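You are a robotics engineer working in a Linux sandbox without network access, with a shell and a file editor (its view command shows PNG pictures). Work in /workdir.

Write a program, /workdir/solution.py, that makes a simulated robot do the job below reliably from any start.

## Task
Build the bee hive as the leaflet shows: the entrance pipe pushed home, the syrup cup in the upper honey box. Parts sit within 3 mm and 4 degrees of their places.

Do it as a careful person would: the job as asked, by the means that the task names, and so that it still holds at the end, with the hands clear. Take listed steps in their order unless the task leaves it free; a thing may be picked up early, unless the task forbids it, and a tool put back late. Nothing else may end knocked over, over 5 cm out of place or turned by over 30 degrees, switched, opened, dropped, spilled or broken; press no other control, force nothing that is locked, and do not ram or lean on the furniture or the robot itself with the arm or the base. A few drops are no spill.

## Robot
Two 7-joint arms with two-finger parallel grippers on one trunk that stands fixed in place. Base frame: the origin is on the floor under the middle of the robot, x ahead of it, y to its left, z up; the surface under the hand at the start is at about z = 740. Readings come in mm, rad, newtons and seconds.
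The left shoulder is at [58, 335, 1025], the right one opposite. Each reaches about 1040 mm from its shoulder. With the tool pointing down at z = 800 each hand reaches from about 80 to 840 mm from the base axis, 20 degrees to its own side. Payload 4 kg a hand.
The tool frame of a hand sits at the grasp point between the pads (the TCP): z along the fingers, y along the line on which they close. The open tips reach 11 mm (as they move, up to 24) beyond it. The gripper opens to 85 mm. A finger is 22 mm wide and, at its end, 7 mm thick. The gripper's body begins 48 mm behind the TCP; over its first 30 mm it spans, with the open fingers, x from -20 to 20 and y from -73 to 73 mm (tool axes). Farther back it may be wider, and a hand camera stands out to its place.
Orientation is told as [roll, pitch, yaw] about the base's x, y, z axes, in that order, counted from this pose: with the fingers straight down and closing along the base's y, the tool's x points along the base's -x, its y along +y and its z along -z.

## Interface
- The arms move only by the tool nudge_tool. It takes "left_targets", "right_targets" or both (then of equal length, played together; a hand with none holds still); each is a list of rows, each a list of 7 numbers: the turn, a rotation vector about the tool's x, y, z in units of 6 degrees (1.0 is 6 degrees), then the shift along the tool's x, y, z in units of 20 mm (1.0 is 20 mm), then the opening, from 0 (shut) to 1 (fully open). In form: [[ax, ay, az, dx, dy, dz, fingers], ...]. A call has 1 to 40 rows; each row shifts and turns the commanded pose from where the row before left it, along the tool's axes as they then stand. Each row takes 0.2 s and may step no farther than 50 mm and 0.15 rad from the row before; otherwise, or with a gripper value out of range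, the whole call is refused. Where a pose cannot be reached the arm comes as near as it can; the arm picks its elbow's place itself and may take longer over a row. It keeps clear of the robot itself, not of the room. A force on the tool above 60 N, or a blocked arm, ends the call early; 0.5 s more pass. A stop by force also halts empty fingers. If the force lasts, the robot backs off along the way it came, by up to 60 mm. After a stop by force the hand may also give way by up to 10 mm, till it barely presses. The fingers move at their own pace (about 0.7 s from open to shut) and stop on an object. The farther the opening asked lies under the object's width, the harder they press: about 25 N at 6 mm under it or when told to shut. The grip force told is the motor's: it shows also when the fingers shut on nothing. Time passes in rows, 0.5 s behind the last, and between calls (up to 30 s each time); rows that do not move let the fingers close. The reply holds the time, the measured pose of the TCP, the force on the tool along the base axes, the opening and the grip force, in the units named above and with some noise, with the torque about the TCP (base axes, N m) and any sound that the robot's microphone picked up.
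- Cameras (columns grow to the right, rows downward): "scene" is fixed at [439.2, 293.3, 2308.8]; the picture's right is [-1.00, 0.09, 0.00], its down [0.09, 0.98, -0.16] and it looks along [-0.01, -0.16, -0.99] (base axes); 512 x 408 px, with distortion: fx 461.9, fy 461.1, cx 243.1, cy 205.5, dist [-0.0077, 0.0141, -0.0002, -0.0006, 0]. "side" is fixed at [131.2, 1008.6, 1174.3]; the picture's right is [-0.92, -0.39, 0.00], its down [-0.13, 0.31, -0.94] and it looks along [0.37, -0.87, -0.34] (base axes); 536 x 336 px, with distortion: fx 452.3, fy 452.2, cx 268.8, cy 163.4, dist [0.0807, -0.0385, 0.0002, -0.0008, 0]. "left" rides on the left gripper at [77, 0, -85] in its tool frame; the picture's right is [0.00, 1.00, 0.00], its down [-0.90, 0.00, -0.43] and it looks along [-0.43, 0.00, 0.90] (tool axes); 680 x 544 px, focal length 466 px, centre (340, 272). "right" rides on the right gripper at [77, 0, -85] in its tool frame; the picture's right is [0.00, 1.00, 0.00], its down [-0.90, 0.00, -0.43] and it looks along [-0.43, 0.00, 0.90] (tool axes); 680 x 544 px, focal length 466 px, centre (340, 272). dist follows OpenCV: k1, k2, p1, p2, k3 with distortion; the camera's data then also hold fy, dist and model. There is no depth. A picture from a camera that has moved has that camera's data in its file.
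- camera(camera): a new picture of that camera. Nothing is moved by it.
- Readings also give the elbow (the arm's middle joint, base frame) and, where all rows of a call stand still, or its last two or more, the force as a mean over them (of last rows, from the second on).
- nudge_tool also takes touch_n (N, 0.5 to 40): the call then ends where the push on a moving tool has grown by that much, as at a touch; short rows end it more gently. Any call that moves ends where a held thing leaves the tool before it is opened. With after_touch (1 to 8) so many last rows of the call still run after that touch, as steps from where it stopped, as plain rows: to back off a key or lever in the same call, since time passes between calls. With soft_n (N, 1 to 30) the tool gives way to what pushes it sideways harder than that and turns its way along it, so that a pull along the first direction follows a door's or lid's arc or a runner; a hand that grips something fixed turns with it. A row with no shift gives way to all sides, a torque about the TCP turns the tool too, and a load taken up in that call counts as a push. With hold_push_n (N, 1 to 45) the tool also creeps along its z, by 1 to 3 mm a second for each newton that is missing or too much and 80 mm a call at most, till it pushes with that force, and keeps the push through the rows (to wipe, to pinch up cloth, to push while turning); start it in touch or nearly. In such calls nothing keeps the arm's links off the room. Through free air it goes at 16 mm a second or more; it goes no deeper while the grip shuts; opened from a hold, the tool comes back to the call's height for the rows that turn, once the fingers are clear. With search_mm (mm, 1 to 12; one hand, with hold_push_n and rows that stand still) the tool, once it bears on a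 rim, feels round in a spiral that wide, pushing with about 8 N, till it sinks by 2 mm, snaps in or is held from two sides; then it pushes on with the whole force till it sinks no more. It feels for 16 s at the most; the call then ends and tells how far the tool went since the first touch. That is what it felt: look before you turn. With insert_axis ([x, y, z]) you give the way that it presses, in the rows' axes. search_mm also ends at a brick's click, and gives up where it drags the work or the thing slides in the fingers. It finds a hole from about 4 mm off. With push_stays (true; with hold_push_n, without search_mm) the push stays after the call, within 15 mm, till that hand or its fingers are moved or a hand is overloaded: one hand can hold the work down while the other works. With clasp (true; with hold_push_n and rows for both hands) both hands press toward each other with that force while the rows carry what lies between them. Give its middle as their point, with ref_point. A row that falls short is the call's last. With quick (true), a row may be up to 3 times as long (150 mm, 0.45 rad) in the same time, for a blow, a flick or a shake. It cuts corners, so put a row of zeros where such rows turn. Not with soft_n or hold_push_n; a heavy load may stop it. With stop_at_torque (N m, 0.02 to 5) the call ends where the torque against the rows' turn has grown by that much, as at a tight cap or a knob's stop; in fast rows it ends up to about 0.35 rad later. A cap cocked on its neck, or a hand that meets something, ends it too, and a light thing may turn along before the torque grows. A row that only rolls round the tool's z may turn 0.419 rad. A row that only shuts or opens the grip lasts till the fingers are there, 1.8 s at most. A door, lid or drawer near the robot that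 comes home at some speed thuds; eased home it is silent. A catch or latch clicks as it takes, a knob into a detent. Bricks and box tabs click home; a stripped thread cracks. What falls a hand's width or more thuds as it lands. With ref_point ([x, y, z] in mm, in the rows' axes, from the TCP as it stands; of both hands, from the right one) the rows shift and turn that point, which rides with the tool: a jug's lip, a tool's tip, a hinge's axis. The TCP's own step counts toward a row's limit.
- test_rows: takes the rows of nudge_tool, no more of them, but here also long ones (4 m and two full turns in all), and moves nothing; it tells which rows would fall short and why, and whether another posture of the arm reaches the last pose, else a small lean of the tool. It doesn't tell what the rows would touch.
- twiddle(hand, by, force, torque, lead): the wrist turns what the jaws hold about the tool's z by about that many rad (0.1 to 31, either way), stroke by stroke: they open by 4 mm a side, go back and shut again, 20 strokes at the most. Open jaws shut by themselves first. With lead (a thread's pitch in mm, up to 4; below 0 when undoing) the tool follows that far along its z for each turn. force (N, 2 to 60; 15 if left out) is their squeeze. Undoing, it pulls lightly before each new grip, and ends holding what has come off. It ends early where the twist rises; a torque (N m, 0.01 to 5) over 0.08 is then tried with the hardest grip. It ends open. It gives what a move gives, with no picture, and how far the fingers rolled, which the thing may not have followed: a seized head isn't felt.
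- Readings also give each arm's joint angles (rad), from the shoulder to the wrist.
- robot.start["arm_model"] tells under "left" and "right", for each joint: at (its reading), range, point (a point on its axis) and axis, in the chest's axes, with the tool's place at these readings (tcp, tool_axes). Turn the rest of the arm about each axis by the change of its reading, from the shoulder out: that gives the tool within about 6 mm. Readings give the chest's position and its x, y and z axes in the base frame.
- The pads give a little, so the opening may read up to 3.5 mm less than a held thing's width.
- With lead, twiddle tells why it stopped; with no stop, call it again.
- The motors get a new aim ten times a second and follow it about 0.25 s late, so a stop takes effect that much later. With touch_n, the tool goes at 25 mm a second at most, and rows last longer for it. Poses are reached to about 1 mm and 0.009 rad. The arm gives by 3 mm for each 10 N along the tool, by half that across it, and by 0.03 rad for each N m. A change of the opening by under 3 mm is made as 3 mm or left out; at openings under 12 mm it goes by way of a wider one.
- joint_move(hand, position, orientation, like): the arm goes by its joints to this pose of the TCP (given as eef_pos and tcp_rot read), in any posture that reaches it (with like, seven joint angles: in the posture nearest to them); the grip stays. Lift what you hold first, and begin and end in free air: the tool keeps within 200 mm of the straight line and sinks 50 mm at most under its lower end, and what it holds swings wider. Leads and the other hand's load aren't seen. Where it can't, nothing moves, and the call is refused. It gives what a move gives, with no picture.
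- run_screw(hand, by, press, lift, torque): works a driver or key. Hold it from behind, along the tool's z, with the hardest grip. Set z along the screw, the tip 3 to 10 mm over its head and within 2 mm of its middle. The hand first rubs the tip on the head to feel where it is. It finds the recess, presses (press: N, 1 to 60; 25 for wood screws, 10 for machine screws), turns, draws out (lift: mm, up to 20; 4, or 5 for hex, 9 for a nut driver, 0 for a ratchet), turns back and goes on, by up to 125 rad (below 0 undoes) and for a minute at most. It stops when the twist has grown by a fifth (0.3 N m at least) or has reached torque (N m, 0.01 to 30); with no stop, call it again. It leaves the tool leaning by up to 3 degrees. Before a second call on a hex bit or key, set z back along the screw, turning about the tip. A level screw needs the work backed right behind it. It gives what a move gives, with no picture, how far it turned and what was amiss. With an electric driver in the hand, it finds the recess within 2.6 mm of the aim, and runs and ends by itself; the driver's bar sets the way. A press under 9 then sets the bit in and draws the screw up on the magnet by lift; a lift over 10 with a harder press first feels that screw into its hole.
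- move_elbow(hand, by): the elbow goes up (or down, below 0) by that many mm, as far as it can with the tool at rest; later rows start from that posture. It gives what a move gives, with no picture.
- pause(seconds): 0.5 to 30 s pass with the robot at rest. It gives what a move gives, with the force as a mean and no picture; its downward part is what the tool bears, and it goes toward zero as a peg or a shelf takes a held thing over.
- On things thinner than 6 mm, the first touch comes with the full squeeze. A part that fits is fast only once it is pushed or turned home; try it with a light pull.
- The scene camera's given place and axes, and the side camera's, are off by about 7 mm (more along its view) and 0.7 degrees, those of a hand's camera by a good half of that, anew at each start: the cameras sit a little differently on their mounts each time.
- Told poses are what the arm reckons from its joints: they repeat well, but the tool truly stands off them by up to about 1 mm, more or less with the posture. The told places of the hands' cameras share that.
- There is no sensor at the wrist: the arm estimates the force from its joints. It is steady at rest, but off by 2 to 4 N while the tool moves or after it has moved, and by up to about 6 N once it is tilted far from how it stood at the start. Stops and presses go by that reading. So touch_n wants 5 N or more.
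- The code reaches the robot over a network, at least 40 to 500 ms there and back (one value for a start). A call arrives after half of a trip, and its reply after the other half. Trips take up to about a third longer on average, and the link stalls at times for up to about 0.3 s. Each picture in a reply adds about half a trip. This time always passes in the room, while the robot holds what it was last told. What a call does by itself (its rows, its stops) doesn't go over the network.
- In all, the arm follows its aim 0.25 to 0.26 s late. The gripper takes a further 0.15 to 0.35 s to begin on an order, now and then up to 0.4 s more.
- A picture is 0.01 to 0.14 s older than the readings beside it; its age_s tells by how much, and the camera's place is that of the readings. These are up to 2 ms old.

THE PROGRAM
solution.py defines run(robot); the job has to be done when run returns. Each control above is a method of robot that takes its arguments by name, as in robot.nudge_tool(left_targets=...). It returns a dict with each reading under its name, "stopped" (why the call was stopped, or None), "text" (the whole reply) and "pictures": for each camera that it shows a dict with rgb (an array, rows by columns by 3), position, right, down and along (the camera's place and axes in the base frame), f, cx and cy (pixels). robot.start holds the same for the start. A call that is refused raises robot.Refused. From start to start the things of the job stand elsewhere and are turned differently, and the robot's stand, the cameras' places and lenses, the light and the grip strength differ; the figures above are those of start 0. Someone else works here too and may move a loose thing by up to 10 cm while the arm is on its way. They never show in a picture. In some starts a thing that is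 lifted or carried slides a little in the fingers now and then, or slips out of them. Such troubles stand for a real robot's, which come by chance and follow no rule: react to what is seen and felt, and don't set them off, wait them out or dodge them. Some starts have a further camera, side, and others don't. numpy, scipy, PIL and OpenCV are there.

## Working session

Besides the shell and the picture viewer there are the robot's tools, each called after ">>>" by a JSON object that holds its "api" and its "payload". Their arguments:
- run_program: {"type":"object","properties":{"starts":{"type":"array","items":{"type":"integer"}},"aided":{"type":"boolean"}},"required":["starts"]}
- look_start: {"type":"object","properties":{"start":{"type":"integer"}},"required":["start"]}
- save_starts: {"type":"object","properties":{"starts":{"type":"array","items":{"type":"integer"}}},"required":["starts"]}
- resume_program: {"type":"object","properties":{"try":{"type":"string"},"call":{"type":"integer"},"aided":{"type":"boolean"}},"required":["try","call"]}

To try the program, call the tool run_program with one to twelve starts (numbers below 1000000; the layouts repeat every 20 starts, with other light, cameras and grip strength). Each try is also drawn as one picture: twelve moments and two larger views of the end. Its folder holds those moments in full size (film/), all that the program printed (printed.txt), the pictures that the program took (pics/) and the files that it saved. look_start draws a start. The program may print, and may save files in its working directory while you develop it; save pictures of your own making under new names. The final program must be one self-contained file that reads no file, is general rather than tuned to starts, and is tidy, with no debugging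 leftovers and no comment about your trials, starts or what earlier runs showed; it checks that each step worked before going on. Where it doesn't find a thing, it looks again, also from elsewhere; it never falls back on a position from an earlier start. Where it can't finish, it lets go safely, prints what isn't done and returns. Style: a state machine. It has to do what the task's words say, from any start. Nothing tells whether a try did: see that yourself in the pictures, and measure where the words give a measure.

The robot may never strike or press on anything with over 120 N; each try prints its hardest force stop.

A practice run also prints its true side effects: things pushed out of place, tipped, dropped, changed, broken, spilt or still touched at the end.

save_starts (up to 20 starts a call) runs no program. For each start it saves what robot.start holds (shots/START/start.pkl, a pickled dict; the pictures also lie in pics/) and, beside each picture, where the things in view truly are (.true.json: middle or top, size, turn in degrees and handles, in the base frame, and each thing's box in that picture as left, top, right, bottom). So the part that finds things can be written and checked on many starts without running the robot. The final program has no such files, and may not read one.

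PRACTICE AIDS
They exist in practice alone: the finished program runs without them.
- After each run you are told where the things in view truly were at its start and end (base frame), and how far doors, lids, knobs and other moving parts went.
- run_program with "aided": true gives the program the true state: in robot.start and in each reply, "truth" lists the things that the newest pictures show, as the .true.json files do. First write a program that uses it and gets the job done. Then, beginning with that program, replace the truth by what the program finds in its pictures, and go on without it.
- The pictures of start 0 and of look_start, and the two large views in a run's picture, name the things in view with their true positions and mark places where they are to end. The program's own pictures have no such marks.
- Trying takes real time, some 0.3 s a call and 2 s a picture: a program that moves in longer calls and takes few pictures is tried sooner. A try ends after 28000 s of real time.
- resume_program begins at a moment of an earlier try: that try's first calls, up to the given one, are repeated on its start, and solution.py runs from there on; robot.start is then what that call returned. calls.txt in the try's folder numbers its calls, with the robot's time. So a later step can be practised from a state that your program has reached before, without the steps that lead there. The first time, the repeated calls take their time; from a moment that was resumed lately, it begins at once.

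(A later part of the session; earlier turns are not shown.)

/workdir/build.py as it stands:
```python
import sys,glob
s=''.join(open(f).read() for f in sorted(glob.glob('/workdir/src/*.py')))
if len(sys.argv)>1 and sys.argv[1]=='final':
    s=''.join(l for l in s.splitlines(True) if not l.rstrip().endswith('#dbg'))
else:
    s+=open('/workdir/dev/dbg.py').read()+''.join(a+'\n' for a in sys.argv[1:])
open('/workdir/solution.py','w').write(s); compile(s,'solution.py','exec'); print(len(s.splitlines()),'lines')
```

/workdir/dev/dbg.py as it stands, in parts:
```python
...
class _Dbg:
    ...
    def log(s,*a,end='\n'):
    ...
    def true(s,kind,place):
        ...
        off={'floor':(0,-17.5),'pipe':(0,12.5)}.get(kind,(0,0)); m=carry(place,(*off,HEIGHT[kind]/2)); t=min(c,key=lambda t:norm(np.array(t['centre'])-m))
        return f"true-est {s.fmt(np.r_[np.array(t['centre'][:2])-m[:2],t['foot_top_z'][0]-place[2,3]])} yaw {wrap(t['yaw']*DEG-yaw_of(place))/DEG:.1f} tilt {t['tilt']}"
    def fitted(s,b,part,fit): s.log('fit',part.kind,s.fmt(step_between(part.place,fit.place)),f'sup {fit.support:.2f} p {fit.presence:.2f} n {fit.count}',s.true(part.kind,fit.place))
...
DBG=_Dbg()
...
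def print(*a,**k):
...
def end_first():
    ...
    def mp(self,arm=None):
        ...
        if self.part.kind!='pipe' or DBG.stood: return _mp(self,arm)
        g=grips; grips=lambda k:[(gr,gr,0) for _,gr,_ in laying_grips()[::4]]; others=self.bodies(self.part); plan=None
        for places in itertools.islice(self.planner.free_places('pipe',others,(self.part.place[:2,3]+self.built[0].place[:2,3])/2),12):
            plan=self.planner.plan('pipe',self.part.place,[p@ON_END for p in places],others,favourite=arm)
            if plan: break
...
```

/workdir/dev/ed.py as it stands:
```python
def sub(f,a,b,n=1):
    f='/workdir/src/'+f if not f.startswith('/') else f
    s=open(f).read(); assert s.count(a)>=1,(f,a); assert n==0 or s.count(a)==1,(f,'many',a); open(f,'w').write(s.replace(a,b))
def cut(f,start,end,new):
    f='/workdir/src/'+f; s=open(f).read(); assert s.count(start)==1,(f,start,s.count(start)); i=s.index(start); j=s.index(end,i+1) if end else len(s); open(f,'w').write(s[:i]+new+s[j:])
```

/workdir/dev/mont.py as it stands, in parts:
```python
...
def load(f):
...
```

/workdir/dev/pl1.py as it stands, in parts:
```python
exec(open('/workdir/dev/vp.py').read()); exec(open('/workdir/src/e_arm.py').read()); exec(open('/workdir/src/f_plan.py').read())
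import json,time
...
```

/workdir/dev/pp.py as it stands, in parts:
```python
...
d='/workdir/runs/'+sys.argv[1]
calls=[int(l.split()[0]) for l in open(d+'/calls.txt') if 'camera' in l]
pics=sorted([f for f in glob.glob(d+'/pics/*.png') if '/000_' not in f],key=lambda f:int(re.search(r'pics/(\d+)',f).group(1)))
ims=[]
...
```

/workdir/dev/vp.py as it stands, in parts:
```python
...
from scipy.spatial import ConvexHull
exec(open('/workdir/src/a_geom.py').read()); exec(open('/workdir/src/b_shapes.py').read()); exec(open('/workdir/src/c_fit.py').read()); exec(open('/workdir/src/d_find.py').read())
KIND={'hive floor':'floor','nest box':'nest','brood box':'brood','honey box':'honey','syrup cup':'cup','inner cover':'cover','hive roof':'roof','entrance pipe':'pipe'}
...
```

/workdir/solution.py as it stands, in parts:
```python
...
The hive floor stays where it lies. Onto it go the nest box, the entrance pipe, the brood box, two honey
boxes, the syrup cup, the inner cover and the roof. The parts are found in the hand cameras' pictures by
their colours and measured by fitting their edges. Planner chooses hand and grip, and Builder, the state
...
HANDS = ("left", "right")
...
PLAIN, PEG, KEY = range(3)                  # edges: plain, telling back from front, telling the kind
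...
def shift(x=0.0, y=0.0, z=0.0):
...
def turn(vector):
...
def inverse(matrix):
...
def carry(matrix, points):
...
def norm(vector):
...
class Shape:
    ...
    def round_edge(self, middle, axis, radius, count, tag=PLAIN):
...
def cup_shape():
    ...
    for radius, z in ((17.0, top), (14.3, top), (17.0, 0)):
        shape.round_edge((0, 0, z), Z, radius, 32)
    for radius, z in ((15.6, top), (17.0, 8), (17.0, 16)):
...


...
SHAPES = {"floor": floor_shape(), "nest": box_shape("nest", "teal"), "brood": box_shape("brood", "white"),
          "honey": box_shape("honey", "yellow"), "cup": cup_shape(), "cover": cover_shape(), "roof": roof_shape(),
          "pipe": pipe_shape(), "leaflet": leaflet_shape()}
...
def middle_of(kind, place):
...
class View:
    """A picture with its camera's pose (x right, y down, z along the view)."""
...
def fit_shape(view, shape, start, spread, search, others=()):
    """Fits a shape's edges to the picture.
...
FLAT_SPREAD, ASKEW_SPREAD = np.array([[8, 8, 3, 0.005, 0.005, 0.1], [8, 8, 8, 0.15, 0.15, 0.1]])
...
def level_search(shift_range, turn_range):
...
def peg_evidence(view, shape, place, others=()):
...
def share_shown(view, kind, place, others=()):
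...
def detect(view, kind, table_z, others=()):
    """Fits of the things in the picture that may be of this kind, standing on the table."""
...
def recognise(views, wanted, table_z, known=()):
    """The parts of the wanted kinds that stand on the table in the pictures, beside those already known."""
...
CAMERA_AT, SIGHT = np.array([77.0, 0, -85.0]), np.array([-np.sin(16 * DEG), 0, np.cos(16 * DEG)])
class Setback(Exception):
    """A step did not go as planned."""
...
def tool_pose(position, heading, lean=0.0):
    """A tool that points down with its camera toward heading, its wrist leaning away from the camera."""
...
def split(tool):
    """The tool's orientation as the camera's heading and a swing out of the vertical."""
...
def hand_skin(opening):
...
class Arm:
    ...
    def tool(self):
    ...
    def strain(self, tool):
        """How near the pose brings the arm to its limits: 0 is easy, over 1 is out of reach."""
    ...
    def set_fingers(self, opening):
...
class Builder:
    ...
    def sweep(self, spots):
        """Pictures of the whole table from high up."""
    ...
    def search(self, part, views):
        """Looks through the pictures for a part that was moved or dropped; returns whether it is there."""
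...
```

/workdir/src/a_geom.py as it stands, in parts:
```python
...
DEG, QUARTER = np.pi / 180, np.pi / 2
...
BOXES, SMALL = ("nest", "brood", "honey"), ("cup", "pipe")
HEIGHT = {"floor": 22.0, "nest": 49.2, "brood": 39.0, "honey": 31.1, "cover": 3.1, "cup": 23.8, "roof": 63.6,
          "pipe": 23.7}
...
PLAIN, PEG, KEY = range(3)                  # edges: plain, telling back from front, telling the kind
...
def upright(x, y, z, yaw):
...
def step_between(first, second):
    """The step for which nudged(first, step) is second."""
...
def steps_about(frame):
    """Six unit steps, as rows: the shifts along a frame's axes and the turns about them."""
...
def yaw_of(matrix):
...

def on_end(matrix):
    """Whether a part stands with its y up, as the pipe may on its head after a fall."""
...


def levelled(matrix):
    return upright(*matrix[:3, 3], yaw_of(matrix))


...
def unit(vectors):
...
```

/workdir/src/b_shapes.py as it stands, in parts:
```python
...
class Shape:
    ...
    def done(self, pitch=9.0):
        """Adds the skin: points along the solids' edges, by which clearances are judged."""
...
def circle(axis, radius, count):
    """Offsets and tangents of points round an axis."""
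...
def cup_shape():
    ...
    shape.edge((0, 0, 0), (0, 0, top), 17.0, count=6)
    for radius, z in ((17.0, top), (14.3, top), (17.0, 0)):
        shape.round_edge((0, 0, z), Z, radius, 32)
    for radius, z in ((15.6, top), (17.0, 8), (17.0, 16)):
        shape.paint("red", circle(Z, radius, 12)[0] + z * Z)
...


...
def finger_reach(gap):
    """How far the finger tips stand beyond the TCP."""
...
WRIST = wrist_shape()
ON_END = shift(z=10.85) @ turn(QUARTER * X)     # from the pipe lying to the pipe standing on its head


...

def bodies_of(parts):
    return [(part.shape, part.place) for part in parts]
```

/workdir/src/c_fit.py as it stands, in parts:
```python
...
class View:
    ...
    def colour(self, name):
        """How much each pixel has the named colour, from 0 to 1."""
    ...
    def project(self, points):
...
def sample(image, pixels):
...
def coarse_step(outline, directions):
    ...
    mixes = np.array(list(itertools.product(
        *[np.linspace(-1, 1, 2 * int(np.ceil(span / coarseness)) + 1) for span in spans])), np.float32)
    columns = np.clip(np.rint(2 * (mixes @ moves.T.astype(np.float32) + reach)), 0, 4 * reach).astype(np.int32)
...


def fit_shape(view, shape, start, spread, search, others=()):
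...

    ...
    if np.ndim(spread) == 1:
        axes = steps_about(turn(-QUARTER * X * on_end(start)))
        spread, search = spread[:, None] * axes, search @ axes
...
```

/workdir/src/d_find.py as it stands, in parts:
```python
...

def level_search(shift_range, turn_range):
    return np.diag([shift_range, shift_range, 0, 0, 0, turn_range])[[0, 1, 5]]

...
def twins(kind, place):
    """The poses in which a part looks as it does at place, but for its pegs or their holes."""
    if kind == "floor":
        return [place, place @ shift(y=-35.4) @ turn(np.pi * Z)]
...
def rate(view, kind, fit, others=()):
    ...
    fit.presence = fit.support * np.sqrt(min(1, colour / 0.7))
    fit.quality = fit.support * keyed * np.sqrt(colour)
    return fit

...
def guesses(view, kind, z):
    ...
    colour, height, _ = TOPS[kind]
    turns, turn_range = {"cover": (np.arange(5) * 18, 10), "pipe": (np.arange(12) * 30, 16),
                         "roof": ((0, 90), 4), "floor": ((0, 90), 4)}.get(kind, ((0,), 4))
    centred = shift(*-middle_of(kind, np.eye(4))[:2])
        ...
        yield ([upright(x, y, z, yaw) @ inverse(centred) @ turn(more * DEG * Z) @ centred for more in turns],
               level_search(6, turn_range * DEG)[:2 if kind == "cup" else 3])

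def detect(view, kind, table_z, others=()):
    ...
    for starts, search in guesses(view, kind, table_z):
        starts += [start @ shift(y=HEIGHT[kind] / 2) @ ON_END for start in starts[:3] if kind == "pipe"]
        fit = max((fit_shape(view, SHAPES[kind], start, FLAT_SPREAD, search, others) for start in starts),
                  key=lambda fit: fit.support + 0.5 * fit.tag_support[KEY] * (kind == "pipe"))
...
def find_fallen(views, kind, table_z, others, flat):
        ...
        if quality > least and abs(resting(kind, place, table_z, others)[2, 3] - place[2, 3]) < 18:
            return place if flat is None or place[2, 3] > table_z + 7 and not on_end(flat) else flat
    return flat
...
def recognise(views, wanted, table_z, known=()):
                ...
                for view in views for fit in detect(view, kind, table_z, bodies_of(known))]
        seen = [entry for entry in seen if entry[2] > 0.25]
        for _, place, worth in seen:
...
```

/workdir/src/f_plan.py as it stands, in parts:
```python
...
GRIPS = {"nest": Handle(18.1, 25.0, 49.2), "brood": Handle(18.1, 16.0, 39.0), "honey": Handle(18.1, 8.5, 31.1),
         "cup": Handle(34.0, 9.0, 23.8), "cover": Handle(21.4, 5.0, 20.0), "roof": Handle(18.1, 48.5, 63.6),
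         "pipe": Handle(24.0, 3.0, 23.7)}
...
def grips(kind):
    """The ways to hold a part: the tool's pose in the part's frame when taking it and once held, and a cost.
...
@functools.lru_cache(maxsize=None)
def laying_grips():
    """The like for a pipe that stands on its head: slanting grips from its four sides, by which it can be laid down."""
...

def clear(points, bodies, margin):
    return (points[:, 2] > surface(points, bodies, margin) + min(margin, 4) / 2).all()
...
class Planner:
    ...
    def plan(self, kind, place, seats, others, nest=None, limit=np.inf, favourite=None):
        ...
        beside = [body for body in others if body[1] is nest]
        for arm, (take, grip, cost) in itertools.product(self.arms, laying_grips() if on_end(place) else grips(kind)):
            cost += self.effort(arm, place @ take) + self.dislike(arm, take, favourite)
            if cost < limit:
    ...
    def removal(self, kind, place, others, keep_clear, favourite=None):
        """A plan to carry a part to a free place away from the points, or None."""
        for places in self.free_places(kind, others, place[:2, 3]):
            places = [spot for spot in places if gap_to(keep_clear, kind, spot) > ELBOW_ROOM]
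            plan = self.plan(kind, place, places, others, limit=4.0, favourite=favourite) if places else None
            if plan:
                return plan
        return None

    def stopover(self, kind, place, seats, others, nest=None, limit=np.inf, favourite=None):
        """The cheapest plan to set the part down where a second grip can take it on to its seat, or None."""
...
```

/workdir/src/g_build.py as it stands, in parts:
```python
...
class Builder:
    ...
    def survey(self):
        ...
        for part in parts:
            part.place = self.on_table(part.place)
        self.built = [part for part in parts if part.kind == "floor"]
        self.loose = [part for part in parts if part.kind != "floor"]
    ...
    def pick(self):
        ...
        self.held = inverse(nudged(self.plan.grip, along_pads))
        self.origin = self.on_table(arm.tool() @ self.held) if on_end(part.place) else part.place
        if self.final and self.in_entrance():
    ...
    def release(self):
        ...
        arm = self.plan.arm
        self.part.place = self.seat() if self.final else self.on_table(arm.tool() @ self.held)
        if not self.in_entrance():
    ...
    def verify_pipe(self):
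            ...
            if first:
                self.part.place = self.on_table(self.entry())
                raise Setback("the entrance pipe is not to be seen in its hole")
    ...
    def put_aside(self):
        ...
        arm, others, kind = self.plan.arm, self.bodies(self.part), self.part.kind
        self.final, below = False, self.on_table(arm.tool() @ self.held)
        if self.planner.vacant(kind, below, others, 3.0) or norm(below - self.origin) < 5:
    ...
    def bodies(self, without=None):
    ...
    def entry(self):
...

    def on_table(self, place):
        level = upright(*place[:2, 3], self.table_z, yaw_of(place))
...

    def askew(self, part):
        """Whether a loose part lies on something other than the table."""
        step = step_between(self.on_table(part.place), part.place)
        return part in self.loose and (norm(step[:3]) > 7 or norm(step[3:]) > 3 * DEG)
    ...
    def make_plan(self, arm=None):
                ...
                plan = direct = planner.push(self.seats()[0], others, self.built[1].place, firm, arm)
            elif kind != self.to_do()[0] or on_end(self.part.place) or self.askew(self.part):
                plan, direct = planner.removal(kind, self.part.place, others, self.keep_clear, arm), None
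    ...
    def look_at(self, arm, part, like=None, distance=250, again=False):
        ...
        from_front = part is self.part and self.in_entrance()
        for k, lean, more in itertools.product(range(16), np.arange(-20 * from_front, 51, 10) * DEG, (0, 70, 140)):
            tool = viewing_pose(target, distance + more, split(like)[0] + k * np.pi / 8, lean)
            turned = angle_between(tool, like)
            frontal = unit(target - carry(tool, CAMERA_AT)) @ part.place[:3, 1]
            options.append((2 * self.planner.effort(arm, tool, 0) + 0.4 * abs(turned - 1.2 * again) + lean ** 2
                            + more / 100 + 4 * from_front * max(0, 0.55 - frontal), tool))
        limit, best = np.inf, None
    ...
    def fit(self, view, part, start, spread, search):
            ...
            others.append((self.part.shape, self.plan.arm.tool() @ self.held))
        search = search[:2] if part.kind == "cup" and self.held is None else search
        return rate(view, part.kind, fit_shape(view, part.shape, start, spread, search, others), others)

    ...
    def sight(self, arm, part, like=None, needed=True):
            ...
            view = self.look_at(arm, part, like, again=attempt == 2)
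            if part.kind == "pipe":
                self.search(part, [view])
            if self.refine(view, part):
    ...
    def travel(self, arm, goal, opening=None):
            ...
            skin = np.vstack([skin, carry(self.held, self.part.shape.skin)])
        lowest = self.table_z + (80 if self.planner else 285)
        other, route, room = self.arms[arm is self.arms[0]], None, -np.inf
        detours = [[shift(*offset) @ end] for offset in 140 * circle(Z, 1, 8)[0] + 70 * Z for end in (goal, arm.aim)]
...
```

View /tmp/m.png

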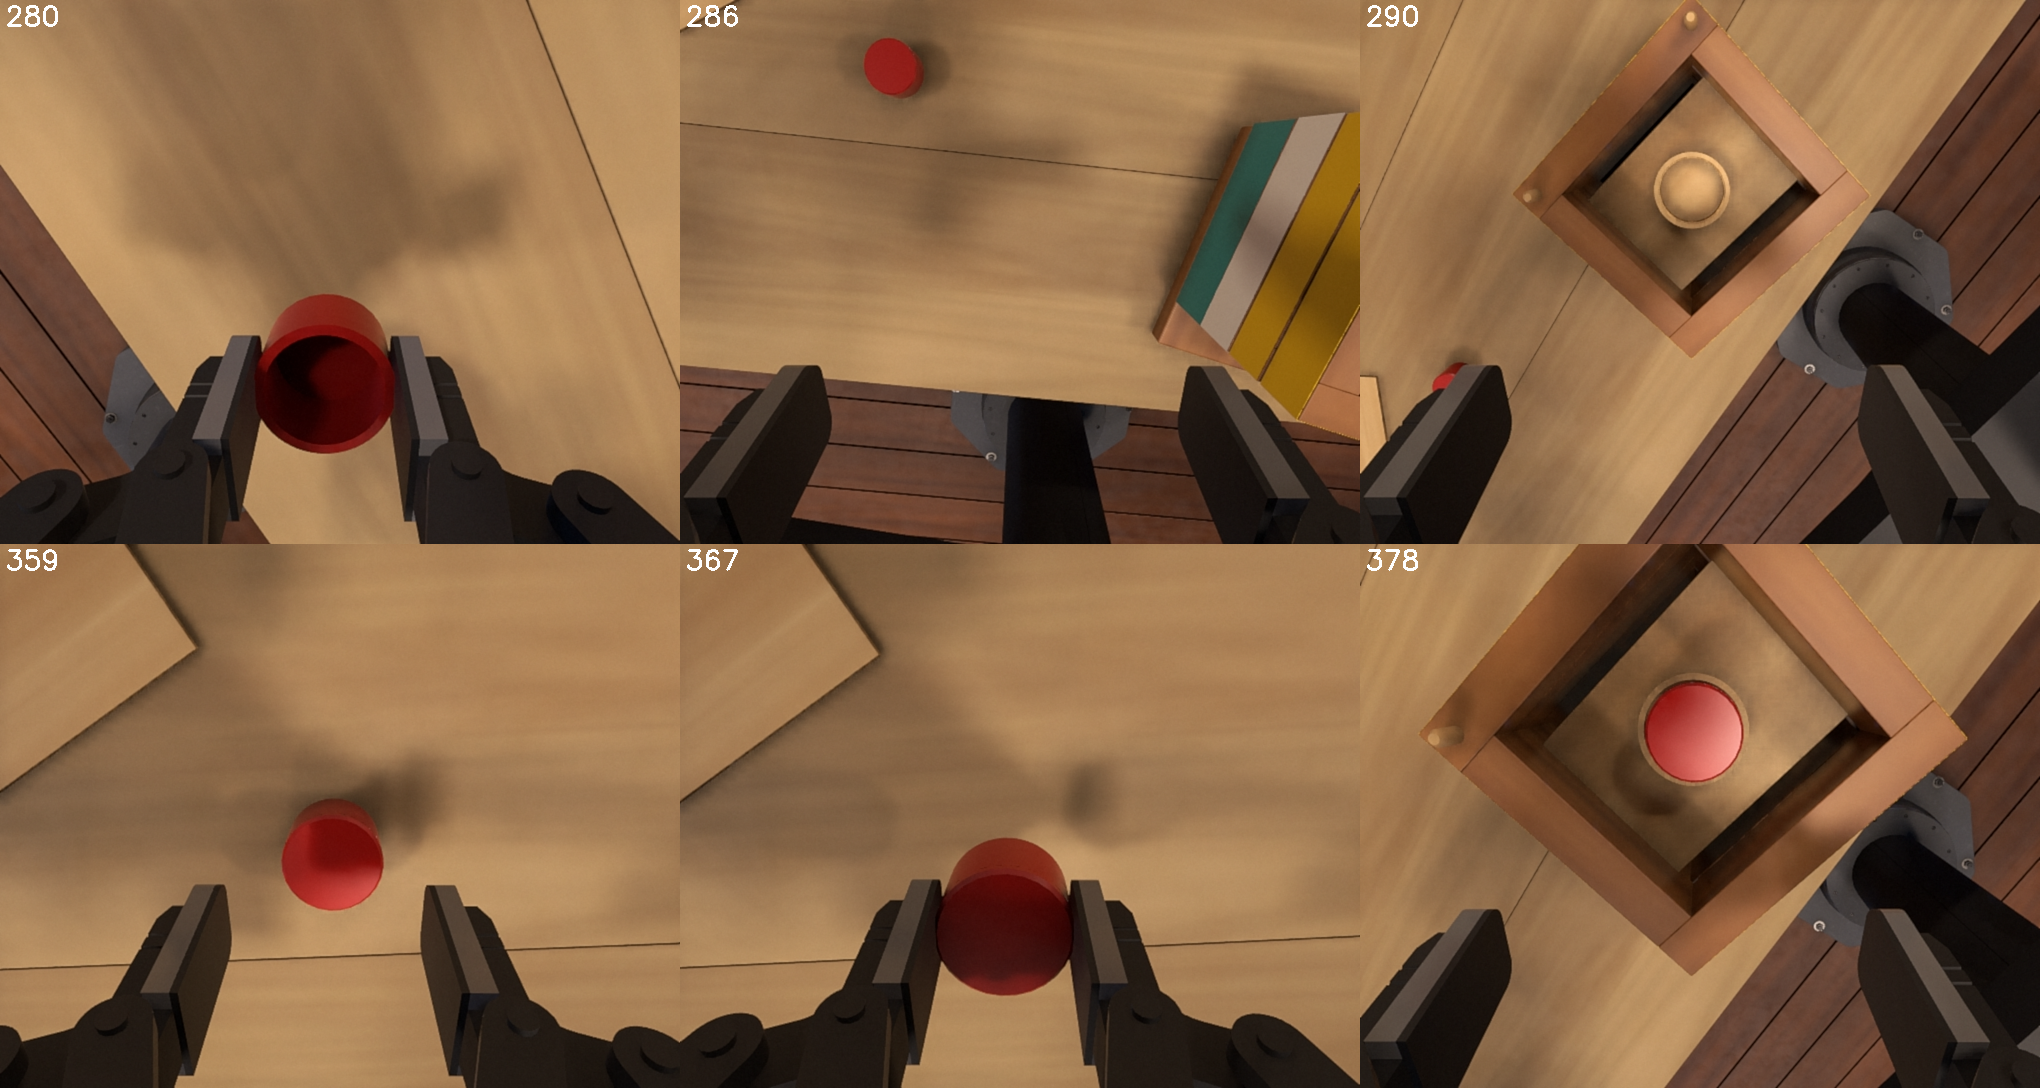

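```bash
cd /workdir && rm -rf /tmp/src_033 && cp -r src /tmp/src_033 && cp solution.py /workdir/dev/final_033.py && cat > dev/rim.py <<'EOF'
import pickle,glob,cv2,numpy as np,sys,json,re
src=open('/workdir/dev/final_033.py').read().replace("shape.round_edge((0, 0, z), Z, radius, 32)","shape.round_edge((0, 0, z), Z, radius, 32, tag=PEG*(radius<15))")
exec(src)
S=SHAPES['cup']; res=collections.defaultdict(list)
def ev(view,place):
    out=[]
    for p in (place,place@shift(z=23.8)@turn(np.pi*X)):
        f=fit_shape(view,S,p,FLAT_SPREAD,level_search(8,0)[:2]); q=f.place if p is place else f.place@shift(z=23.8)@turn(np.pi*X)
        out+=[f.support,peg_evidence(view,S,q)]
    return out
for f in sorted(glob.glob('runs/031_*/v*.pkl')+glob.glob('runs/02[79]_*/v*.pkl')):
    name=f.split('/')[-1][5:-4]
    if name not in('sweep','at_cup','over_cup'): continue
    p=pickle.load(open(f,'rb')); t=[t for t in p['truth'] or [] if t['name']=='syrup cup']
    if not t or t[0]['tilt']>3: continue
    place=shift(*t[0]['centre'][:2],t[0]['foot_top_z'][0])
    l=carry(inverse(p['camera']),place[:3,3]); px=l[:2]/l[2]*466+(340,272)
    if not(40<px[0]<640 and 40<px[1]<340): continue
    p['pic']['rgb']=cv2.imdecode(np.frombuffer(p['pic']['rgb'],np.uint8),1)
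    v=View(p['pic'],p['hand'],table_tint=p['tint']); v.camera=p['camera']
    res[name+('_in' if place[2,3]>800 else '')].append(ev(v,place))
for k,r in res.items(): print(k,len(r),'\n',np.percentile(r,[0,5,50,100],axis=0).round(2).T)
d='runs/033_start110'
calls=[int(l.split()[0]) for l in open(d+'/calls.txt') if 'camera' in l]
pics=sorted([f for f in glob.glob(d+'/pics/*.png') if '/000_' not in f],key=lambda f:int(re.search(r'pics/(\d+)',f).group(1)))
for c in [c for c in calls if 286<=c<=385]:
    f=pics[calls.index(c)]; pic=json.load(open(f[:-3]+'json')); pic['rgb']=cv2.imread(f)[...,::-1]; v=View(pic,'left')
    fs=[x for x in detect(v,'cup',740 if c<370 else 888) if x.presence>0.3]
    if fs: print(c,round(norm(v.camera[:3,3]-fs[0].place[:3,3])),np.round(ev(v,fs[0].place),2),end='; ')
EOF
OMP_NUM_THREADS=1 python3 dev/rim.py
```

```text
sweep 250 
 [[ 0.48  0.73  0.88  0.96]
 [ 4.64 10.01 17.17 20.42]
 [ 0.44  0.75  0.87  0.95]
 [-1.31  9.27 16.22 20.18]]
at_cup 34 
 [[ 0.84  0.86  0.93  0.96]
 [15.76 18.1  19.96 20.45]
 [ 0.81  0.82  0.9   0.94]
 [14.29 15.57 19.56 20.4 ]]
over_cup 34 
 [[ 0.81  0.83  0.88  0.94]
 [15.25 15.36 19.01 20.37]
 [ 0.78  0.79  0.88  0.93]
 [13.58 14.17 17.69 20.27]]
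at_cup_in 34 
 [[ 0.8   0.83  0.89  0.96]
 [16.26 18.06 19.68 20.3 ]
 [ 0.75  0.77  0.85  0.94]
 [13.96 14.69 18.69 19.87]]
sweep_in 27 
 [[ 0.83  0.84  0.86  0.91]
 [12.17 13.35 17.7  19.88]
 [ 0.75  0.76  0.85  0.96]
 [11.16 12.39 16.31 19.16]]
286 365 [  0.57 -10.72   0.94 -10.74]; 288 384 [  0.58 -11.11   0.9  -11.11]; 292 269 [ 0.44 -9.38  0.89 -9.33]; 294 270 [ 0.41 -9.72  0.81 -9.58]; 296 441 [  0.43 -11.14   0.89 -11.12]; 298 441 [  0.44 -11.2    0.94 -11.2 ]; 300 270 [  0.56 -10.73   0.9  -10.77]; 303 181 [ 0.55 -9.56  0.87 -9.6 ]; 306 272 [  0.43 -10.63   0.91 -10.6 ]; 308 273 [  0.43 -10.69   0.91 -10.67]; 310 445 [  0.56 -11.19   0.95 -11.19]; 312 444 [  0.44 -11.18   0.93 -11.18]; 314 268 [  0.57 -10.81   0.92 -10.82]; 318 270 [  0.43 -10.73   0.91 -10.75]; 320 270 [  0.42 -10.63   0.89 -10.64]; 322 443 [  0.44 -11.19   0.93 -11.13]; 324 442 [  0.43 -11.09   0.9  -11.1 ]; 326 273 [  0.45 -10.72   0.74 -10.72]; 328 272 [  0.43 -10.59   0.89 -10.59]; 330 444 [  0.46 -11.17   0.91 -11.17]; 332 445 [  0.42 -11.1    0.9  -11.1 ]; 334 272 [ 0.45 -9.26  0.91 -9.53]; 336 272 [ 0.44 -9.43  0.91 -9.46]; 338 445 [  0.42 -11.13   0.87 -11.16]; 340 445 [  0.45 -11.2    0.94 -11.2 ]; 342 269 [  0.56 -10.58   0.91 -10.59]; 344 267 [  0.57 -10.48   0.91 -10.45]; 348 269 [ 0.44 -9.16  0.88 -9.2 ]; 350 269 [ 0.44 -9.17  0.87 -9.19]; 352 441 [  0.43 -11.13   0.89 -11.14]; 354 441 [  0.44 -11.16   0.93 -11.17]; 356 268 [  0.56 -10.54   0.91 -10.81]; 359 180 [ 0.56 -9.84  0.89 -9.88]; 378 192 [ 0.42 -9.63  0.82 -9.77]; 380 189 [ 0.45 -9.46  0.9  -9.54]; 383 277 [  0.34  -3.93   0.91 -10.25]; 385 277 [  0.3   -8.52   0.91 -10.02]; 
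```

```bash
cd /workdir && cat > /tmp/e.py <<'EOF'
exec(open('dev/ed.py').read())
cut('a_geom.py','def on_end(matrix):','def levelled','''def tipped(matrix):
    """By how many quarter turns about its x a part lies tipped over, as a small one may after a fall."""
    return 1 if matrix[2, 1] > 0.7 else 2 if matrix[2, 2] < -0.7 else 0


def tipping(quarters):
    return turn(quarters * QUARTER * X)


''')
sub('b_shapes.py','''    for radius, z in ((17.0, top), (14.3, top), (17.0, 0)):
        shape.round_edge((0, 0, z), Z, radius, 32)
''','''    for radius, z, tag in ((17.0, top, PLAIN), (14.3, top, PEG), (17.0, 0, PLAIN)):
        shape.round_edge((0, 0, z), Z, radius, 32, tag)
''')
sub('b_shapes.py','''ON_END = shift(z=10.85) @ turn(QUARTER * X)     # from the pipe lying to the pipe standing on its head
''','')
sub('b_shapes.py','''def bodies_of(parts):''','''def lying(kind, quarters):
    """From an upright part to one tipped over: the pipe onto its head, the cup onto its side or its rim."""
    return shift(z=(0, 17.0 if kind == "cup" else 10.85, HEIGHT[kind])[quarters]) @ tipping(quarters)


def bodies_of(parts):''')
sub('c_fit.py','steps_about(turn(-QUARTER * X * on_end(start)))','steps_about(tipping(-tipped(start)))')
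sub('c_fit.py','2 * int(np.ceil(span / coarseness)) + 1','2 * int(span / coarseness) + 3')
sub('d_find.py','''    """The poses in which a part looks as it does at place, but for its pegs or their holes."""
''','''    """The poses in which a part looks as it does at place, but for its pegs, their holes or its hollow."""
    if kind == "cup":
        return [place, place @ shift(z=HEIGHT[kind]) @ turn(np.pi * Y)]
''')
sub('d_find.py','''"pipe": (np.arange(12) * 30, 16),
                         "roof"''','''"pipe": (np.arange(12) * 30, 16), "cup": ((0,), 16),
                         "roof"''')
sub('d_find.py','level_search(6, turn_range * DEG)[:2 if kind == "cup" else 3])','level_search(6, turn_range * DEG))')
sub('d_find.py','''        starts += [start @ shift(y=HEIGHT[kind] / 2) @ ON_END for start in starts[:3] if kind == "pipe"]
''','''        fallen = [starts[0] @ turn(k * 30 * DEG * Z) @ shift(y=HEIGHT[kind] / 2) @ lying(kind, 1)
                  for k in range({"pipe": 3, "cup": 12}.get(kind, 0))]
        starts = (twins(kind, starts[0]) if kind == "cup" else starts) + fallen
''')
sub('d_find.py','not on_end(flat)','not tipped(flat)')
cut('f_plan.py','def laying_grips():','def clear(','''def righting_grips(kind, quarters):
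    """The like for a small part that lies tipped over: slanting grips, by which it can be tipped back a quarter."""
    middle, reach, result = shift(z=HEIGHT[kind] / 2), finger_reach(GRIPS[kind].width), []
    sides = 4 if kind == "pipe" else 8 if quarters == 2 else 1
    spins = [turn(2 * np.pi * k / sides * tipping(quarters)[2, :3]) for k in range(sides)]
    for (side, lean), end, spin in itertools.product(((1, -30), (1, -37), (-1, 50), (-1, 60)), (0, -1), spins):
        grip = tipping(end) @ tool_pose((0, 1.5, 0.5), side * QUARTER, lean * DEG) @ shift(z=1 - reach)
        result.append((middle @ spin @ grip, middle @ grip, 0.0))
    return result


''')
sub('f_plan.py','''        for arm, (take, grip, cost) in itertools.product(self.arms, laying_grips() if on_end(place) else grips(kind)):
''','''        ways = righting_grips(kind, tipped(place)) if tipped(place) else grips(kind)
        for arm, (take, grip, cost) in itertools.product(self.arms, ways):
''')
sub('f_plan.py','''        """A plan to carry a part to a free place away from the points, or None."""
''','''        """A plan to carry a part to a free place away from the points, or None.

        A tipped part that cannot be set upright at once is laid down so that a second grip can do that.
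        """
''')
sub('f_plan.py','''            plan = self.plan(kind, place, places, others, limit=4.0, favourite=favourite) if places else None
''','''            plan = self.plan(kind, place, places, others, limit=4.0, favourite=favourite)
            if plan is None and tipped(place):
                halfway = [spot @ lying(kind, 1) for spot in places]
                halfway = [spot for spot in halfway if self.plan(kind, spot, places, others, limit=0.3)]
                plan = self.plan(kind, place, halfway, others, limit=4.0, favourite=favourite)
''')
sub('g_build.py','part.place = self.on_table(part.place)\n        self.built','part.place = self.on_table(part, part.place)\n        self.built')
sub('g_build.py','self.on_table(arm.tool() @ self.held) if on_end(part.place)','self.on_table(part, arm.tool() @ self.held) if tipped(part.place)')
sub('g_build.py','else self.on_table(arm.tool() @ self.held)','else self.on_table(self.part, arm.tool() @ self.held)')
sub('g_build.py','self.on_table(self.entry())','self.on_table(self.part, self.entry())')
sub('g_build.py','False, self.on_table(arm.tool() @ self.held)','False, self.on_table(self.part, arm.tool() @ self.held)')
sub('g_build.py','step_between(self.on_table(part.place), part.place)','step_between(self.on_table(part, part.place), part.place)')
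cut('g_build.py','    def on_table(self, place):','    def askew','''    def on_table(self, part, place):
        """The pose next to place in which the part rests on the table."""
        yaw = yaw_of(place @ tipping(-tipped(place)))
        return upright(*place[:2, 3], self.table_z, yaw) @ lying(part.kind, tipped(place))

''')
sub('g_build.py','on_end(self.part.place)','tipped(self.part.place)')
sub('g_build.py','''        search = search[:2] if part.kind == "cup" and self.held is None else search
''','')
sub('g_build.py','''            if part.kind == "pipe":
                self.search(part, [view])''','''            if part.kind in SMALL:
                self.search(part, [view])''')
sub('g_build.py','''        for k, lean, more in itertools.product(range(16), np.arange(-20 * from_front, 51, 10) * DEG, (0, 70, 140)):
''','''        leans = np.arange(-20 if from_front or tipped(part.place) == 1 else 0, 51, 10) * DEG
        for k, lean, more in itertools.product(range(16), leans, (0, 70, 140)):
''')
sub('g_build.py','''            frontal = unit(target - carry(tool, CAMERA_AT)) @ part.place[:3, 1]
''','''            ray = unit(target - carry(tool, CAMERA_AT)) @ part.place[:3, :3]
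''')
sub('g_build.py','4 * from_front * max(0, 0.55 - frontal)','4 * max(0, 0.55 - (ray[1] if from_front else abs(ray[2])))')
sub('g_build.py','''        lowest = self.table_z + (80 if self.planner else 285)
''','''        lowest = self.table_z + (285 if self.planner is None else 40 if carrying and self.part.kind in SMALL else 80)
''')
D='/workdir/dev/dbg.py'
sub(D,'on_end(self.part.place)','tipped(self.part.place)')
sub(D,"laying_grips()[::4]","righting_grips('pipe',1)[::8]")
sub(D,'p@ON_END',"p@lying('pipe',1)")
open(D,'a').write('''def tumble():
    global STEPS,STOP_AT
    STEPS=("floor","honey","cup","nest","pipe","brood","honey","cover","roof"); STOP_AT='cup'
    _bring=Builder.bring; done=[]
    def bring(self):
        if done or self.part.kind!='cup': return _bring(self)
        done.append(1); arm=self.plan.arm
        rng=np.random.default_rng(int(abs(self.arms[0].shoulder[0]*1000+self.built[0].place[0,3])))
        h=split(arm.aim)[0]; at=(arm.aim@self.held)[:3,3]+rng.uniform(10,50)*Z
        t=min((tool_pose(at+20*Z,h+k*np.pi/4,rng.uniform(45,70)*DEG) for k in range(8)),key=lambda t:arm.strain(t)+rng.uniform(0,0.2)+9*(not clear(carry(t,hand_skin(50)),self.bodies(),10)))
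        self.travel(arm,t); DBG.log('PRINT DROP'); arm.set_fingers(44)
        raise Setback('(dbg) dropped cup')
    Builder.bring=bring
''')
EOF
python3 /tmp/e.py && python3 build.py final && awk 'length>120{print FILENAME":"NR": "length": "$0}' solution.py; python3 /tmp/unused.py; grep -n "on_end\|ON_END\|laying_grips" solution.py; cat dev/sv2.py | head -40
```

```text
1946 lines
attrs never read {'data'}
exec(open('/workdir/dev/vp.py').read())
U=np.array([1,1,1,57.3,57.3,57.3]); ims=[]
for d in ('runs/010_start9','runs/010_start11'):
    truth,views=load_run(d)
    found=recognise(views,['floor','nest','brood','honey','honey','cover','roof'],740)
    mounts,z=calibrate(found,740)
    for v in views: v.camera=nudged(v.told,mounts[v.hand])
    for p,m in found:
        if p.kind not in ('floor','honey'): continue
        oth=bodies_of(q for q,_ in found if q is not p)
        for v,pl in m:
            f=fit_shape(v,p.shape,p.place,np.array([8,8,8,.05,.05,.1]),level_search(5,.03),oth)
            print(p.kind,v.file[-11:-7],np.round(step_between(p.place,f.place)*U,1),round(f.support,2),f.count)
            if p.kind=='floor' and '11' in d:
                im=draw(v,[(p.shape,f.place,oth)],s=2); c=(v.project(p.middle())*2).astype(int); im=cv2.copyMakeBorder(im,240,240,240,240,0)[c[1]:c[1]+480,c[0]:c[0]+480]; ims.append(im)
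cv2.imwrite('/tmp/m.png',np.hstack(ims[:4]))
```

```bash
cd /workdir && python3 build.py && cat > dev/cupsv.py <<'EOF'
import pickle,glob,cv2,numpy as np,sys,json,re,time
exec(open('/workdir/solution.py').read()); print=_print
def load(f):
    p=pickle.load(open(f,'rb')); p['pic']['rgb']=cv2.imdecode(np.frombuffer(p['pic']['rgb'],np.uint8),1)
    v=View(p['pic'],p['hand'],table_tint=p['tint']); v.camera=p['camera']; return p,v
for d in sorted(glob.glob('runs/'+sys.argv[1])):
    L=[load(f) for f in sorted(glob.glob(d+'/v*sweep.pkl'))[:14]]; views=[v for _,v in L]
    for h in HANDS:
        t=np.median([v.table_tint for v in views if v.hand==h],axis=0)
        for v in views:
            if v.hand==h: v.table_tint=t
    t0=time.process_time(); f=recognise(views,['cup']*3,740); dt=time.process_time()-t0
    out=[(x.middle().round().tolist(),tipped(x.place),round(float(x.worth),2)) for x in f]
    for g in sorted(glob.glob(d+'/v*at_cup.pkl'))[:1]:
        p,v=load(g); out+=['|']+[(x.middle().round().tolist(),tipped(x.place),round(float(x.worth),2),round(yaw_of(x.place)/DEG)) for x in recognise([v],['cup']*2,p['table_z'])]
    print(d[-11:],round(dt),*out)
EOF
export OMP_NUM_THREADS=1; python3 dev/cupsv.py '031_*' > /tmp/a.txt & python3 dev/cupsv.py '029_*' > /tmp/b.txt; wait; cat /tmp/a.txt /tmp/b.txt
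```

```text
2058 lines
031_start80 3 ([419.0, 401.0, 750.0], 0, 2.65) ([523.0, -536.0, 757.0], 1, 0.45) ([428.0, -453.0, 757.0], 1, 0.43) | ([418.0, 402.0, 751.0], 0, 1.19, 0)
031_start82 3 ([287.0, 189.0, 748.0], 0, 2.47) ([739.0, -101.0, 757.0], 1, 0.7) ([761.0, 76.0, 757.0], 1, 0.6) | ([283.0, 194.0, 751.0], 0, 1.55, 0)
031_start83 3 ([366.0, 470.0, 752.0], 0, 2.49) ([538.0, -300.0, 757.0], 1, 0.52) ([619.0, -580.0, 757.0], 1, 0.42) | ([366.0, 466.0, 751.0], 0, 1.47, 0)
031_start84 3 ([489.0, 430.0, 752.0], 0, 3.01) ([911.0, -123.0, 757.0], 1, 0.39) ([614.0, -293.0, 757.0], 1, 0.31) | ([484.0, 428.0, 753.0], 0, 1.28, 0)
031_start85 3 ([540.0, 468.0, 751.0], 0, 3.22) ([560.0, -376.0, 757.0], 1, 0.5) ([640.0, -479.0, 757.0], 1, 0.47) | ([543.0, 468.0, 752.0], 0, 1.65, 1)
031_start86 3 ([546.0, 397.0, 752.0], 0, 3.76) ([592.0, -418.0, 757.0], 1, 0.37) ([710.0, -455.0, 757.0], 1, 0.35) | ([547.0, 397.0, 751.0], 0, 1.54, 0)
031_start87 4 ([437.0, 475.0, 752.0], 0, 2.27) ([533.0, -389.0, 757.0], 1, 0.41) ([495.0, -272.0, 757.0], 1, 0.38) | ([432.0, 475.0, 752.0], 0, 1.32, 0)
031_start88 3 ([434.0, 264.0, 750.0], 0, 2.48) ([529.0, -574.0, 757.0], 1, 0.39) ([656.0, -585.0, 757.0], 1, 0.39) | ([436.0, 262.0, 751.0], 0, 1.2, 0)
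031_start89 4 ([497.0, 277.0, 750.0], 0, 3.95) ([664.0, -673.0, 757.0], 1, 0.58) ([532.0, -372.0, 757.0], 1, 0.51) | ([496.0, 276.0, 752.0], 0, 1.45, -1)
031_start90 3 ([451.0, 357.0, 749.0], 0, 3.66) ([586.0, -667.0, 757.0], 1, 0.35) ([676.0, 600.0, 756.0], 1, 0.23) | ([444.0, 356.0, 752.0], 0, 1.58, 2)
031_start92 4 ([289.0, 467.0, 752.0], 0, 2.42) ([545.0, -388.0, 757.0], 1, 0.43) ([726.0, -14.0, 757.0], 1, 0.42) | ([288.0, 461.0, 753.0], 0, 1.43, 0)
031_start93 4 ([711.0, 258.0, 751.0], 0, 4.13) ([693.0, -674.0, 756.0], 1, 0.41) ([574.0, -508.0, 757.0], 1, 0.4) | ([711.0, 255.0, 752.0], 0, 1.55, 1)
029_start60 4 ([421.0, 404.0, 749.0], 0, 2.32) ([434.0, -447.0, 757.0], 1, 0.54) ([528.0, -530.0, 757.0], 1, 0.46)
029_start62 3 ([279.0, 189.0, 751.0], 0, 2.4) ([760.0, -97.0, 757.0], 1, 0.46) ([774.0, 89.0, 757.0], 1, 0.42) | ([282.0, 194.0, 752.0], 0, 1.52, 0)
029_start64 3 ([490.0, 426.0, 751.0], 0, 3.99) ([912.0, -116.0, 757.0], 1, 0.4) ([757.0, -401.0, 757.0], 1, 0.22) | ([484.0, 427.0, 751.0], 0, 1.54, -1)
029_start66 3 ([549.0, 394.0, 752.0], 0, 4.88) ([588.0, -423.0, 757.0], 1, 0.28) ([707.0, -462.0, 757.0], 1, 0.28) | ([546.0, 397.0, 752.0], 0, 1.62, 0)
029_start70 2 ([438.0, 356.0, 752.0], 0, 1.89) ([737.0, -374.0, 757.0], 1, 0.6) ([695.0, -496.0, 757.0], 1, 0.3) | ([444.0, 355.0, 751.0], 0, 1.32, -2)
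029_start72 3 ([287.0, 459.0, 751.0], 0, 2.42) ([741.0, 194.0, 757.0], 1, 0.42) ([548.0, -383.0, 757.0], 1, 0.39) | ([287.0, 460.0, 750.0], 0, 1.58, -1)
029_start75 3 ([342.0, 317.0, 752.0], 0, 2.06) ([602.0, -444.0, 757.0], 1, 0.52) ([764.0, 52.0, 756.0], 1, 0.47) | ([342.0, 318.0, 750.0], 0, 1.44, -1)
029_start77 3 ([312.0, 67.0, 751.0], 0, 3.95) ([738.0, -68.0, 756.0], 1, 0.39) ([683.0, -187.0, 757.0], 1, 0.37) | ([313.0, 65.0, 751.0], 0, 1.59, 0)
029_start79 3 ([475.0, 395.0, 748.0], 0, 2.56) ([639.0, -288.0, 757.0], 1, 0.83) ([530.0, -599.0, 757.0], 1, 0.63) | ([472.0, 394.0, 752.0], 0, 1.6, 0)
029_start81 3 ([410.0, 290.0, 751.0], 0, 4.52) ([602.0, -434.0, 757.0], 1, 0.49) ([617.0, -641.0, 757.0], 1, 0.28) | ([412.0, 288.0, 753.0], 0, 1.65, 1)
029_start91 4 ([469.0, 353.0, 751.0], 0, 4.34) ([750.0, -248.0, 756.0], 1, 0.49) ([729.0, 586.0, 757.0], 1, 0.32) | ([466.0, 356.0, 752.0], 0, 1.57, 0)
029_start96 3 ([436.0, 289.0, 750.0], 0, 4.15) ([719.0, -434.0, 757.0], 1, 0.54) ([595.0, -661.0, 757.0], 1, 0.46) | ([435.0, 289.0, 751.0], 0, 1.63, 0)
```

```bash
cd /workdir && cat > dev/smq.py <<'EOF'
import pickle,glob,cv2,numpy as np,sys,json,re,time
exec(open('/workdir/solution.py').read()); print=_print
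def load(f):
    p=pickle.load(open(f,'rb')); p['pic']['rgb']=cv2.imdecode(np.frombuffer(p['pic']['rgb'],np.uint8),1)
    v=View(p['pic'],p['hand'],table_tint=p['tint']); v.camera=p['camera']; return p,v
for d in sorted(glob.glob('runs/'+sys.argv[1])):
    L=[load(f) for f in sorted(glob.glob(d+'/v*sweep.pkl'))[:14]]; views=[v for _,v in L]
    for h in HANDS:
        t=np.median([v.table_tint for v in views if v.hand==h],axis=0)
        for v in views:
            if v.hand==h: v.table_tint=t
    out=[]
    for kind in SMALL:
        c=[t['centre'] for p,_ in L for t in p['truth'] if DBG.KIND.get(t['name'])==kind][0]
        tr,fa=[],[]
        for v in views:
            for f in detect(v,kind,740): (tr if norm(middle_of(kind,f.place)-c)<30 else fa).append(round(float(f.quality*share_shown(v,kind,f.place)),2))
        out+=[kind,sorted(tr)[::-1][:3],sorted(fa)[::-1][:2]]
    print(d[-11:],*out)
EOF
export OMP_NUM_THREADS=1; python3 dev/smq.py '031_*' > /tmp/a.txt & python3 dev/smq.py '029_*' > /tmp/b.txt; wait; cat /tmp/a.txt /tmp/b.txt
```

```text
031_start80 cup [0.84, 0.83, 0.79] [0.61, 0.59] pipe [0.85, 0.81, 0.76] [0.43, 0.42]
031_start82 cup [0.87, 0.86, 0.81] [0.67, 0.64] pipe [0.84, 0.71, 0.68] [0.49, 0.37]
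031_start83 cup [0.92, 0.91, 0.59] [0.6, 0.6] pipe [0.87, 0.84, 0.79] [0.4, 0.39]
031_start84 cup [0.84, 0.8, 0.77] [0.58, 0.47] pipe [0.84, 0.8, 0.76] [0.43, 0.31]
031_start85 cup [0.94, 0.93, 0.92] [0.58, 0.57] pipe [0.78, 0.69, 0.65] [0.39, 0.37]
031_start86 cup [0.89, 0.85, 0.85] [0.56, 0.55] pipe [0.76, 0.74, 0.66] [0.31, 0.29]
031_start87 cup [0.84, 0.83, 0.8] [0.55, 0.51] pipe [0.82, 0.81, 0.8] [0.48, 0.41]
031_start88 cup [0.92, 0.74, 0.74] [0.58, 0.58] pipe [0.88, 0.85, 0.85] [0.36, 0.34]
031_start89 cup [0.91, 0.9, 0.86] [0.66, 0.61] pipe [0.88, 0.87, 0.73] [0.48, 0.38]
031_start90 cup [0.91, 0.89, 0.88] [0.56, 0.48] pipe [0.77, 0.74, 0.67] [0.44, 0.39]
031_start92 cup [0.94, 0.92] [0.58, 0.53] pipe [0.8, 0.73, 0.57] [0.45, 0.41]
031_start93 cup [0.92, 0.9, 0.89] [0.59, 0.59] pipe [0.81, 0.79, 0.79] [0.36, 0.28]
029_start60 cup [0.82, 0.78, 0.77] [0.61, 0.6] pipe [0.8, 0.75, 0.75] [0.36, 0.35]
029_start62 cup [0.86, 0.84, 0.81] [0.61, 0.59] pipe [0.77, 0.73, 0.67] [0.37, 0.37]
029_start64 cup [0.89, 0.89, 0.86] [0.59, 0.46] pipe [0.85, 0.84, 0.79] [0.37, 0.34]
029_start66 cup [0.93, 0.93, 0.92] [0.52, 0.5] pipe [0.77, 0.66, 0.62] [0.42, 0.41]
029_start70 cup [0.73, 0.73, 0.71] [0.6, 0.53] pipe [0.81, 0.81, 0.78] [0.38, 0.36]
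029_start72 cup [0.94, 0.92] [0.59, 0.54] pipe [0.76, 0.71, 0.63] [0.33, 0.31]
029_start75 cup [0.8, 0.79, 0.77] [0.62, 0.6] pipe [0.74, 0.72, 0.66] [0.41, 0.39]
029_start77 cup [0.95, 0.94, 0.89] [0.54, 0.52] pipe [0.82, 0.81, 0.76] [0.44, 0.36]
029_start79 cup [0.8, 0.78, 0.78] [0.68, 0.62] pipe [0.86, 0.84, 0.83] [0.37, 0.36]
029_start81 cup [0.93, 0.93, 0.93] [0.57, 0.52] pipe [0.86, 0.78, 0.77] [0.53, 0.41]
029_start91 cup [0.93, 0.92, 0.91] [0.56, 0.53] pipe [0.87, 0.79, 0.79] [0.48, 0.45]
029_start96 cup [0.9, 0.9, 0.89] [0.62, 0.61] pipe [0.87, 0.82, 0.8] [0.42, 0.42]
```

```bash
cd /workdir && cat > /tmp/e.py <<'EOF'
exec(open('dev/ed.py').read())
sub('d_find.py','''def level_search(''','''def halo(view, place):
    """How much of the picture just round the cup is red, as it is where a piece of the roof is taken for it."""
    ring = middle_of("cup", place) + circle((view.camera - place)[:3, 3], 25, 24)[0]
    return sample(view.colour("red"), view.project(ring)[None]).mean()


def level_search(''')
sub('d_find.py','''    fit.quality = fit.support * keyed * np.sqrt(colour)
''','''    fit.quality = fit.support * keyed * np.sqrt(colour) * (1 - halo(view, fit.place) if kind == "cup" else 1)
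''')
sub('d_find.py','if entry[2] > 0.25]','if entry[2] > (0.58 if kind in SMALL else 0.25)]')
EOF
python3 /tmp/e.py; python3 build.py; export OMP_NUM_THREADS=1; python3 dev/smq.py '031_*' > /tmp/a.txt & python3 dev/smq.py '029_*' > /tmp/b.txt; wait; cat /tmp/a.txt /tmp/b.txt | sed 's/pipe.*//' | cut -c10- | paste - -; python3 build.py "tumble()" "SETBACKS_PER_STEP=4"
```

```text
2064 lines
80 cup [0.84, 0.83, 0.79] [0.42, 0.42] 	82 cup [0.87, 0.86, 0.81] [0.65, 0.44] 
83 cup [0.92, 0.91, 0.59] [0.43, 0.43] 	84 cup [0.84, 0.8, 0.77] [0.41, 0.37] 
85 cup [0.94, 0.93, 0.92] [0.42, 0.41] 	86 cup [0.89, 0.85, 0.85] [0.42, 0.39] 
87 cup [0.84, 0.83, 0.8] [0.44, 0.39] 	88 cup [0.92, 0.74, 0.74] [0.48, 0.46] 
89 cup [0.91, 0.9, 0.86] [0.52, 0.46] 	90 cup [0.91, 0.89, 0.88] [0.37, 0.36] 
92 cup [0.94, 0.92] [0.5, 0.45] 	93 cup [0.92, 0.9, 0.89] [0.48, 0.46] 
60 cup [0.82, 0.78, 0.77] [0.43, 0.41] 	62 cup [0.86, 0.84, 0.81] [0.54, 0.49] 
64 cup [0.89, 0.89, 0.86] [0.4, 0.37] 	66 cup [0.93, 0.93, 0.92] [0.4, 0.39] 
70 cup [0.73, 0.73, 0.71] [0.43, 0.41] 	72 cup [0.94, 0.92] [0.59, 0.46] 
75 cup [0.8, 0.79, 0.77] [0.62, 0.46] 	77 cup [0.95, 0.94, 0.89] [0.5, 0.47] 
79 cup [0.8, 0.78, 0.78] [0.67, 0.42] 	81 cup [0.93, 0.93, 0.93] [0.45, 0.4] 
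91 cup [0.93, 0.92, 0.91] [0.44, 0.42] 	96 cup [0.9, 0.9, 0.89] [0.55, 0.37] 
2066 lines
```

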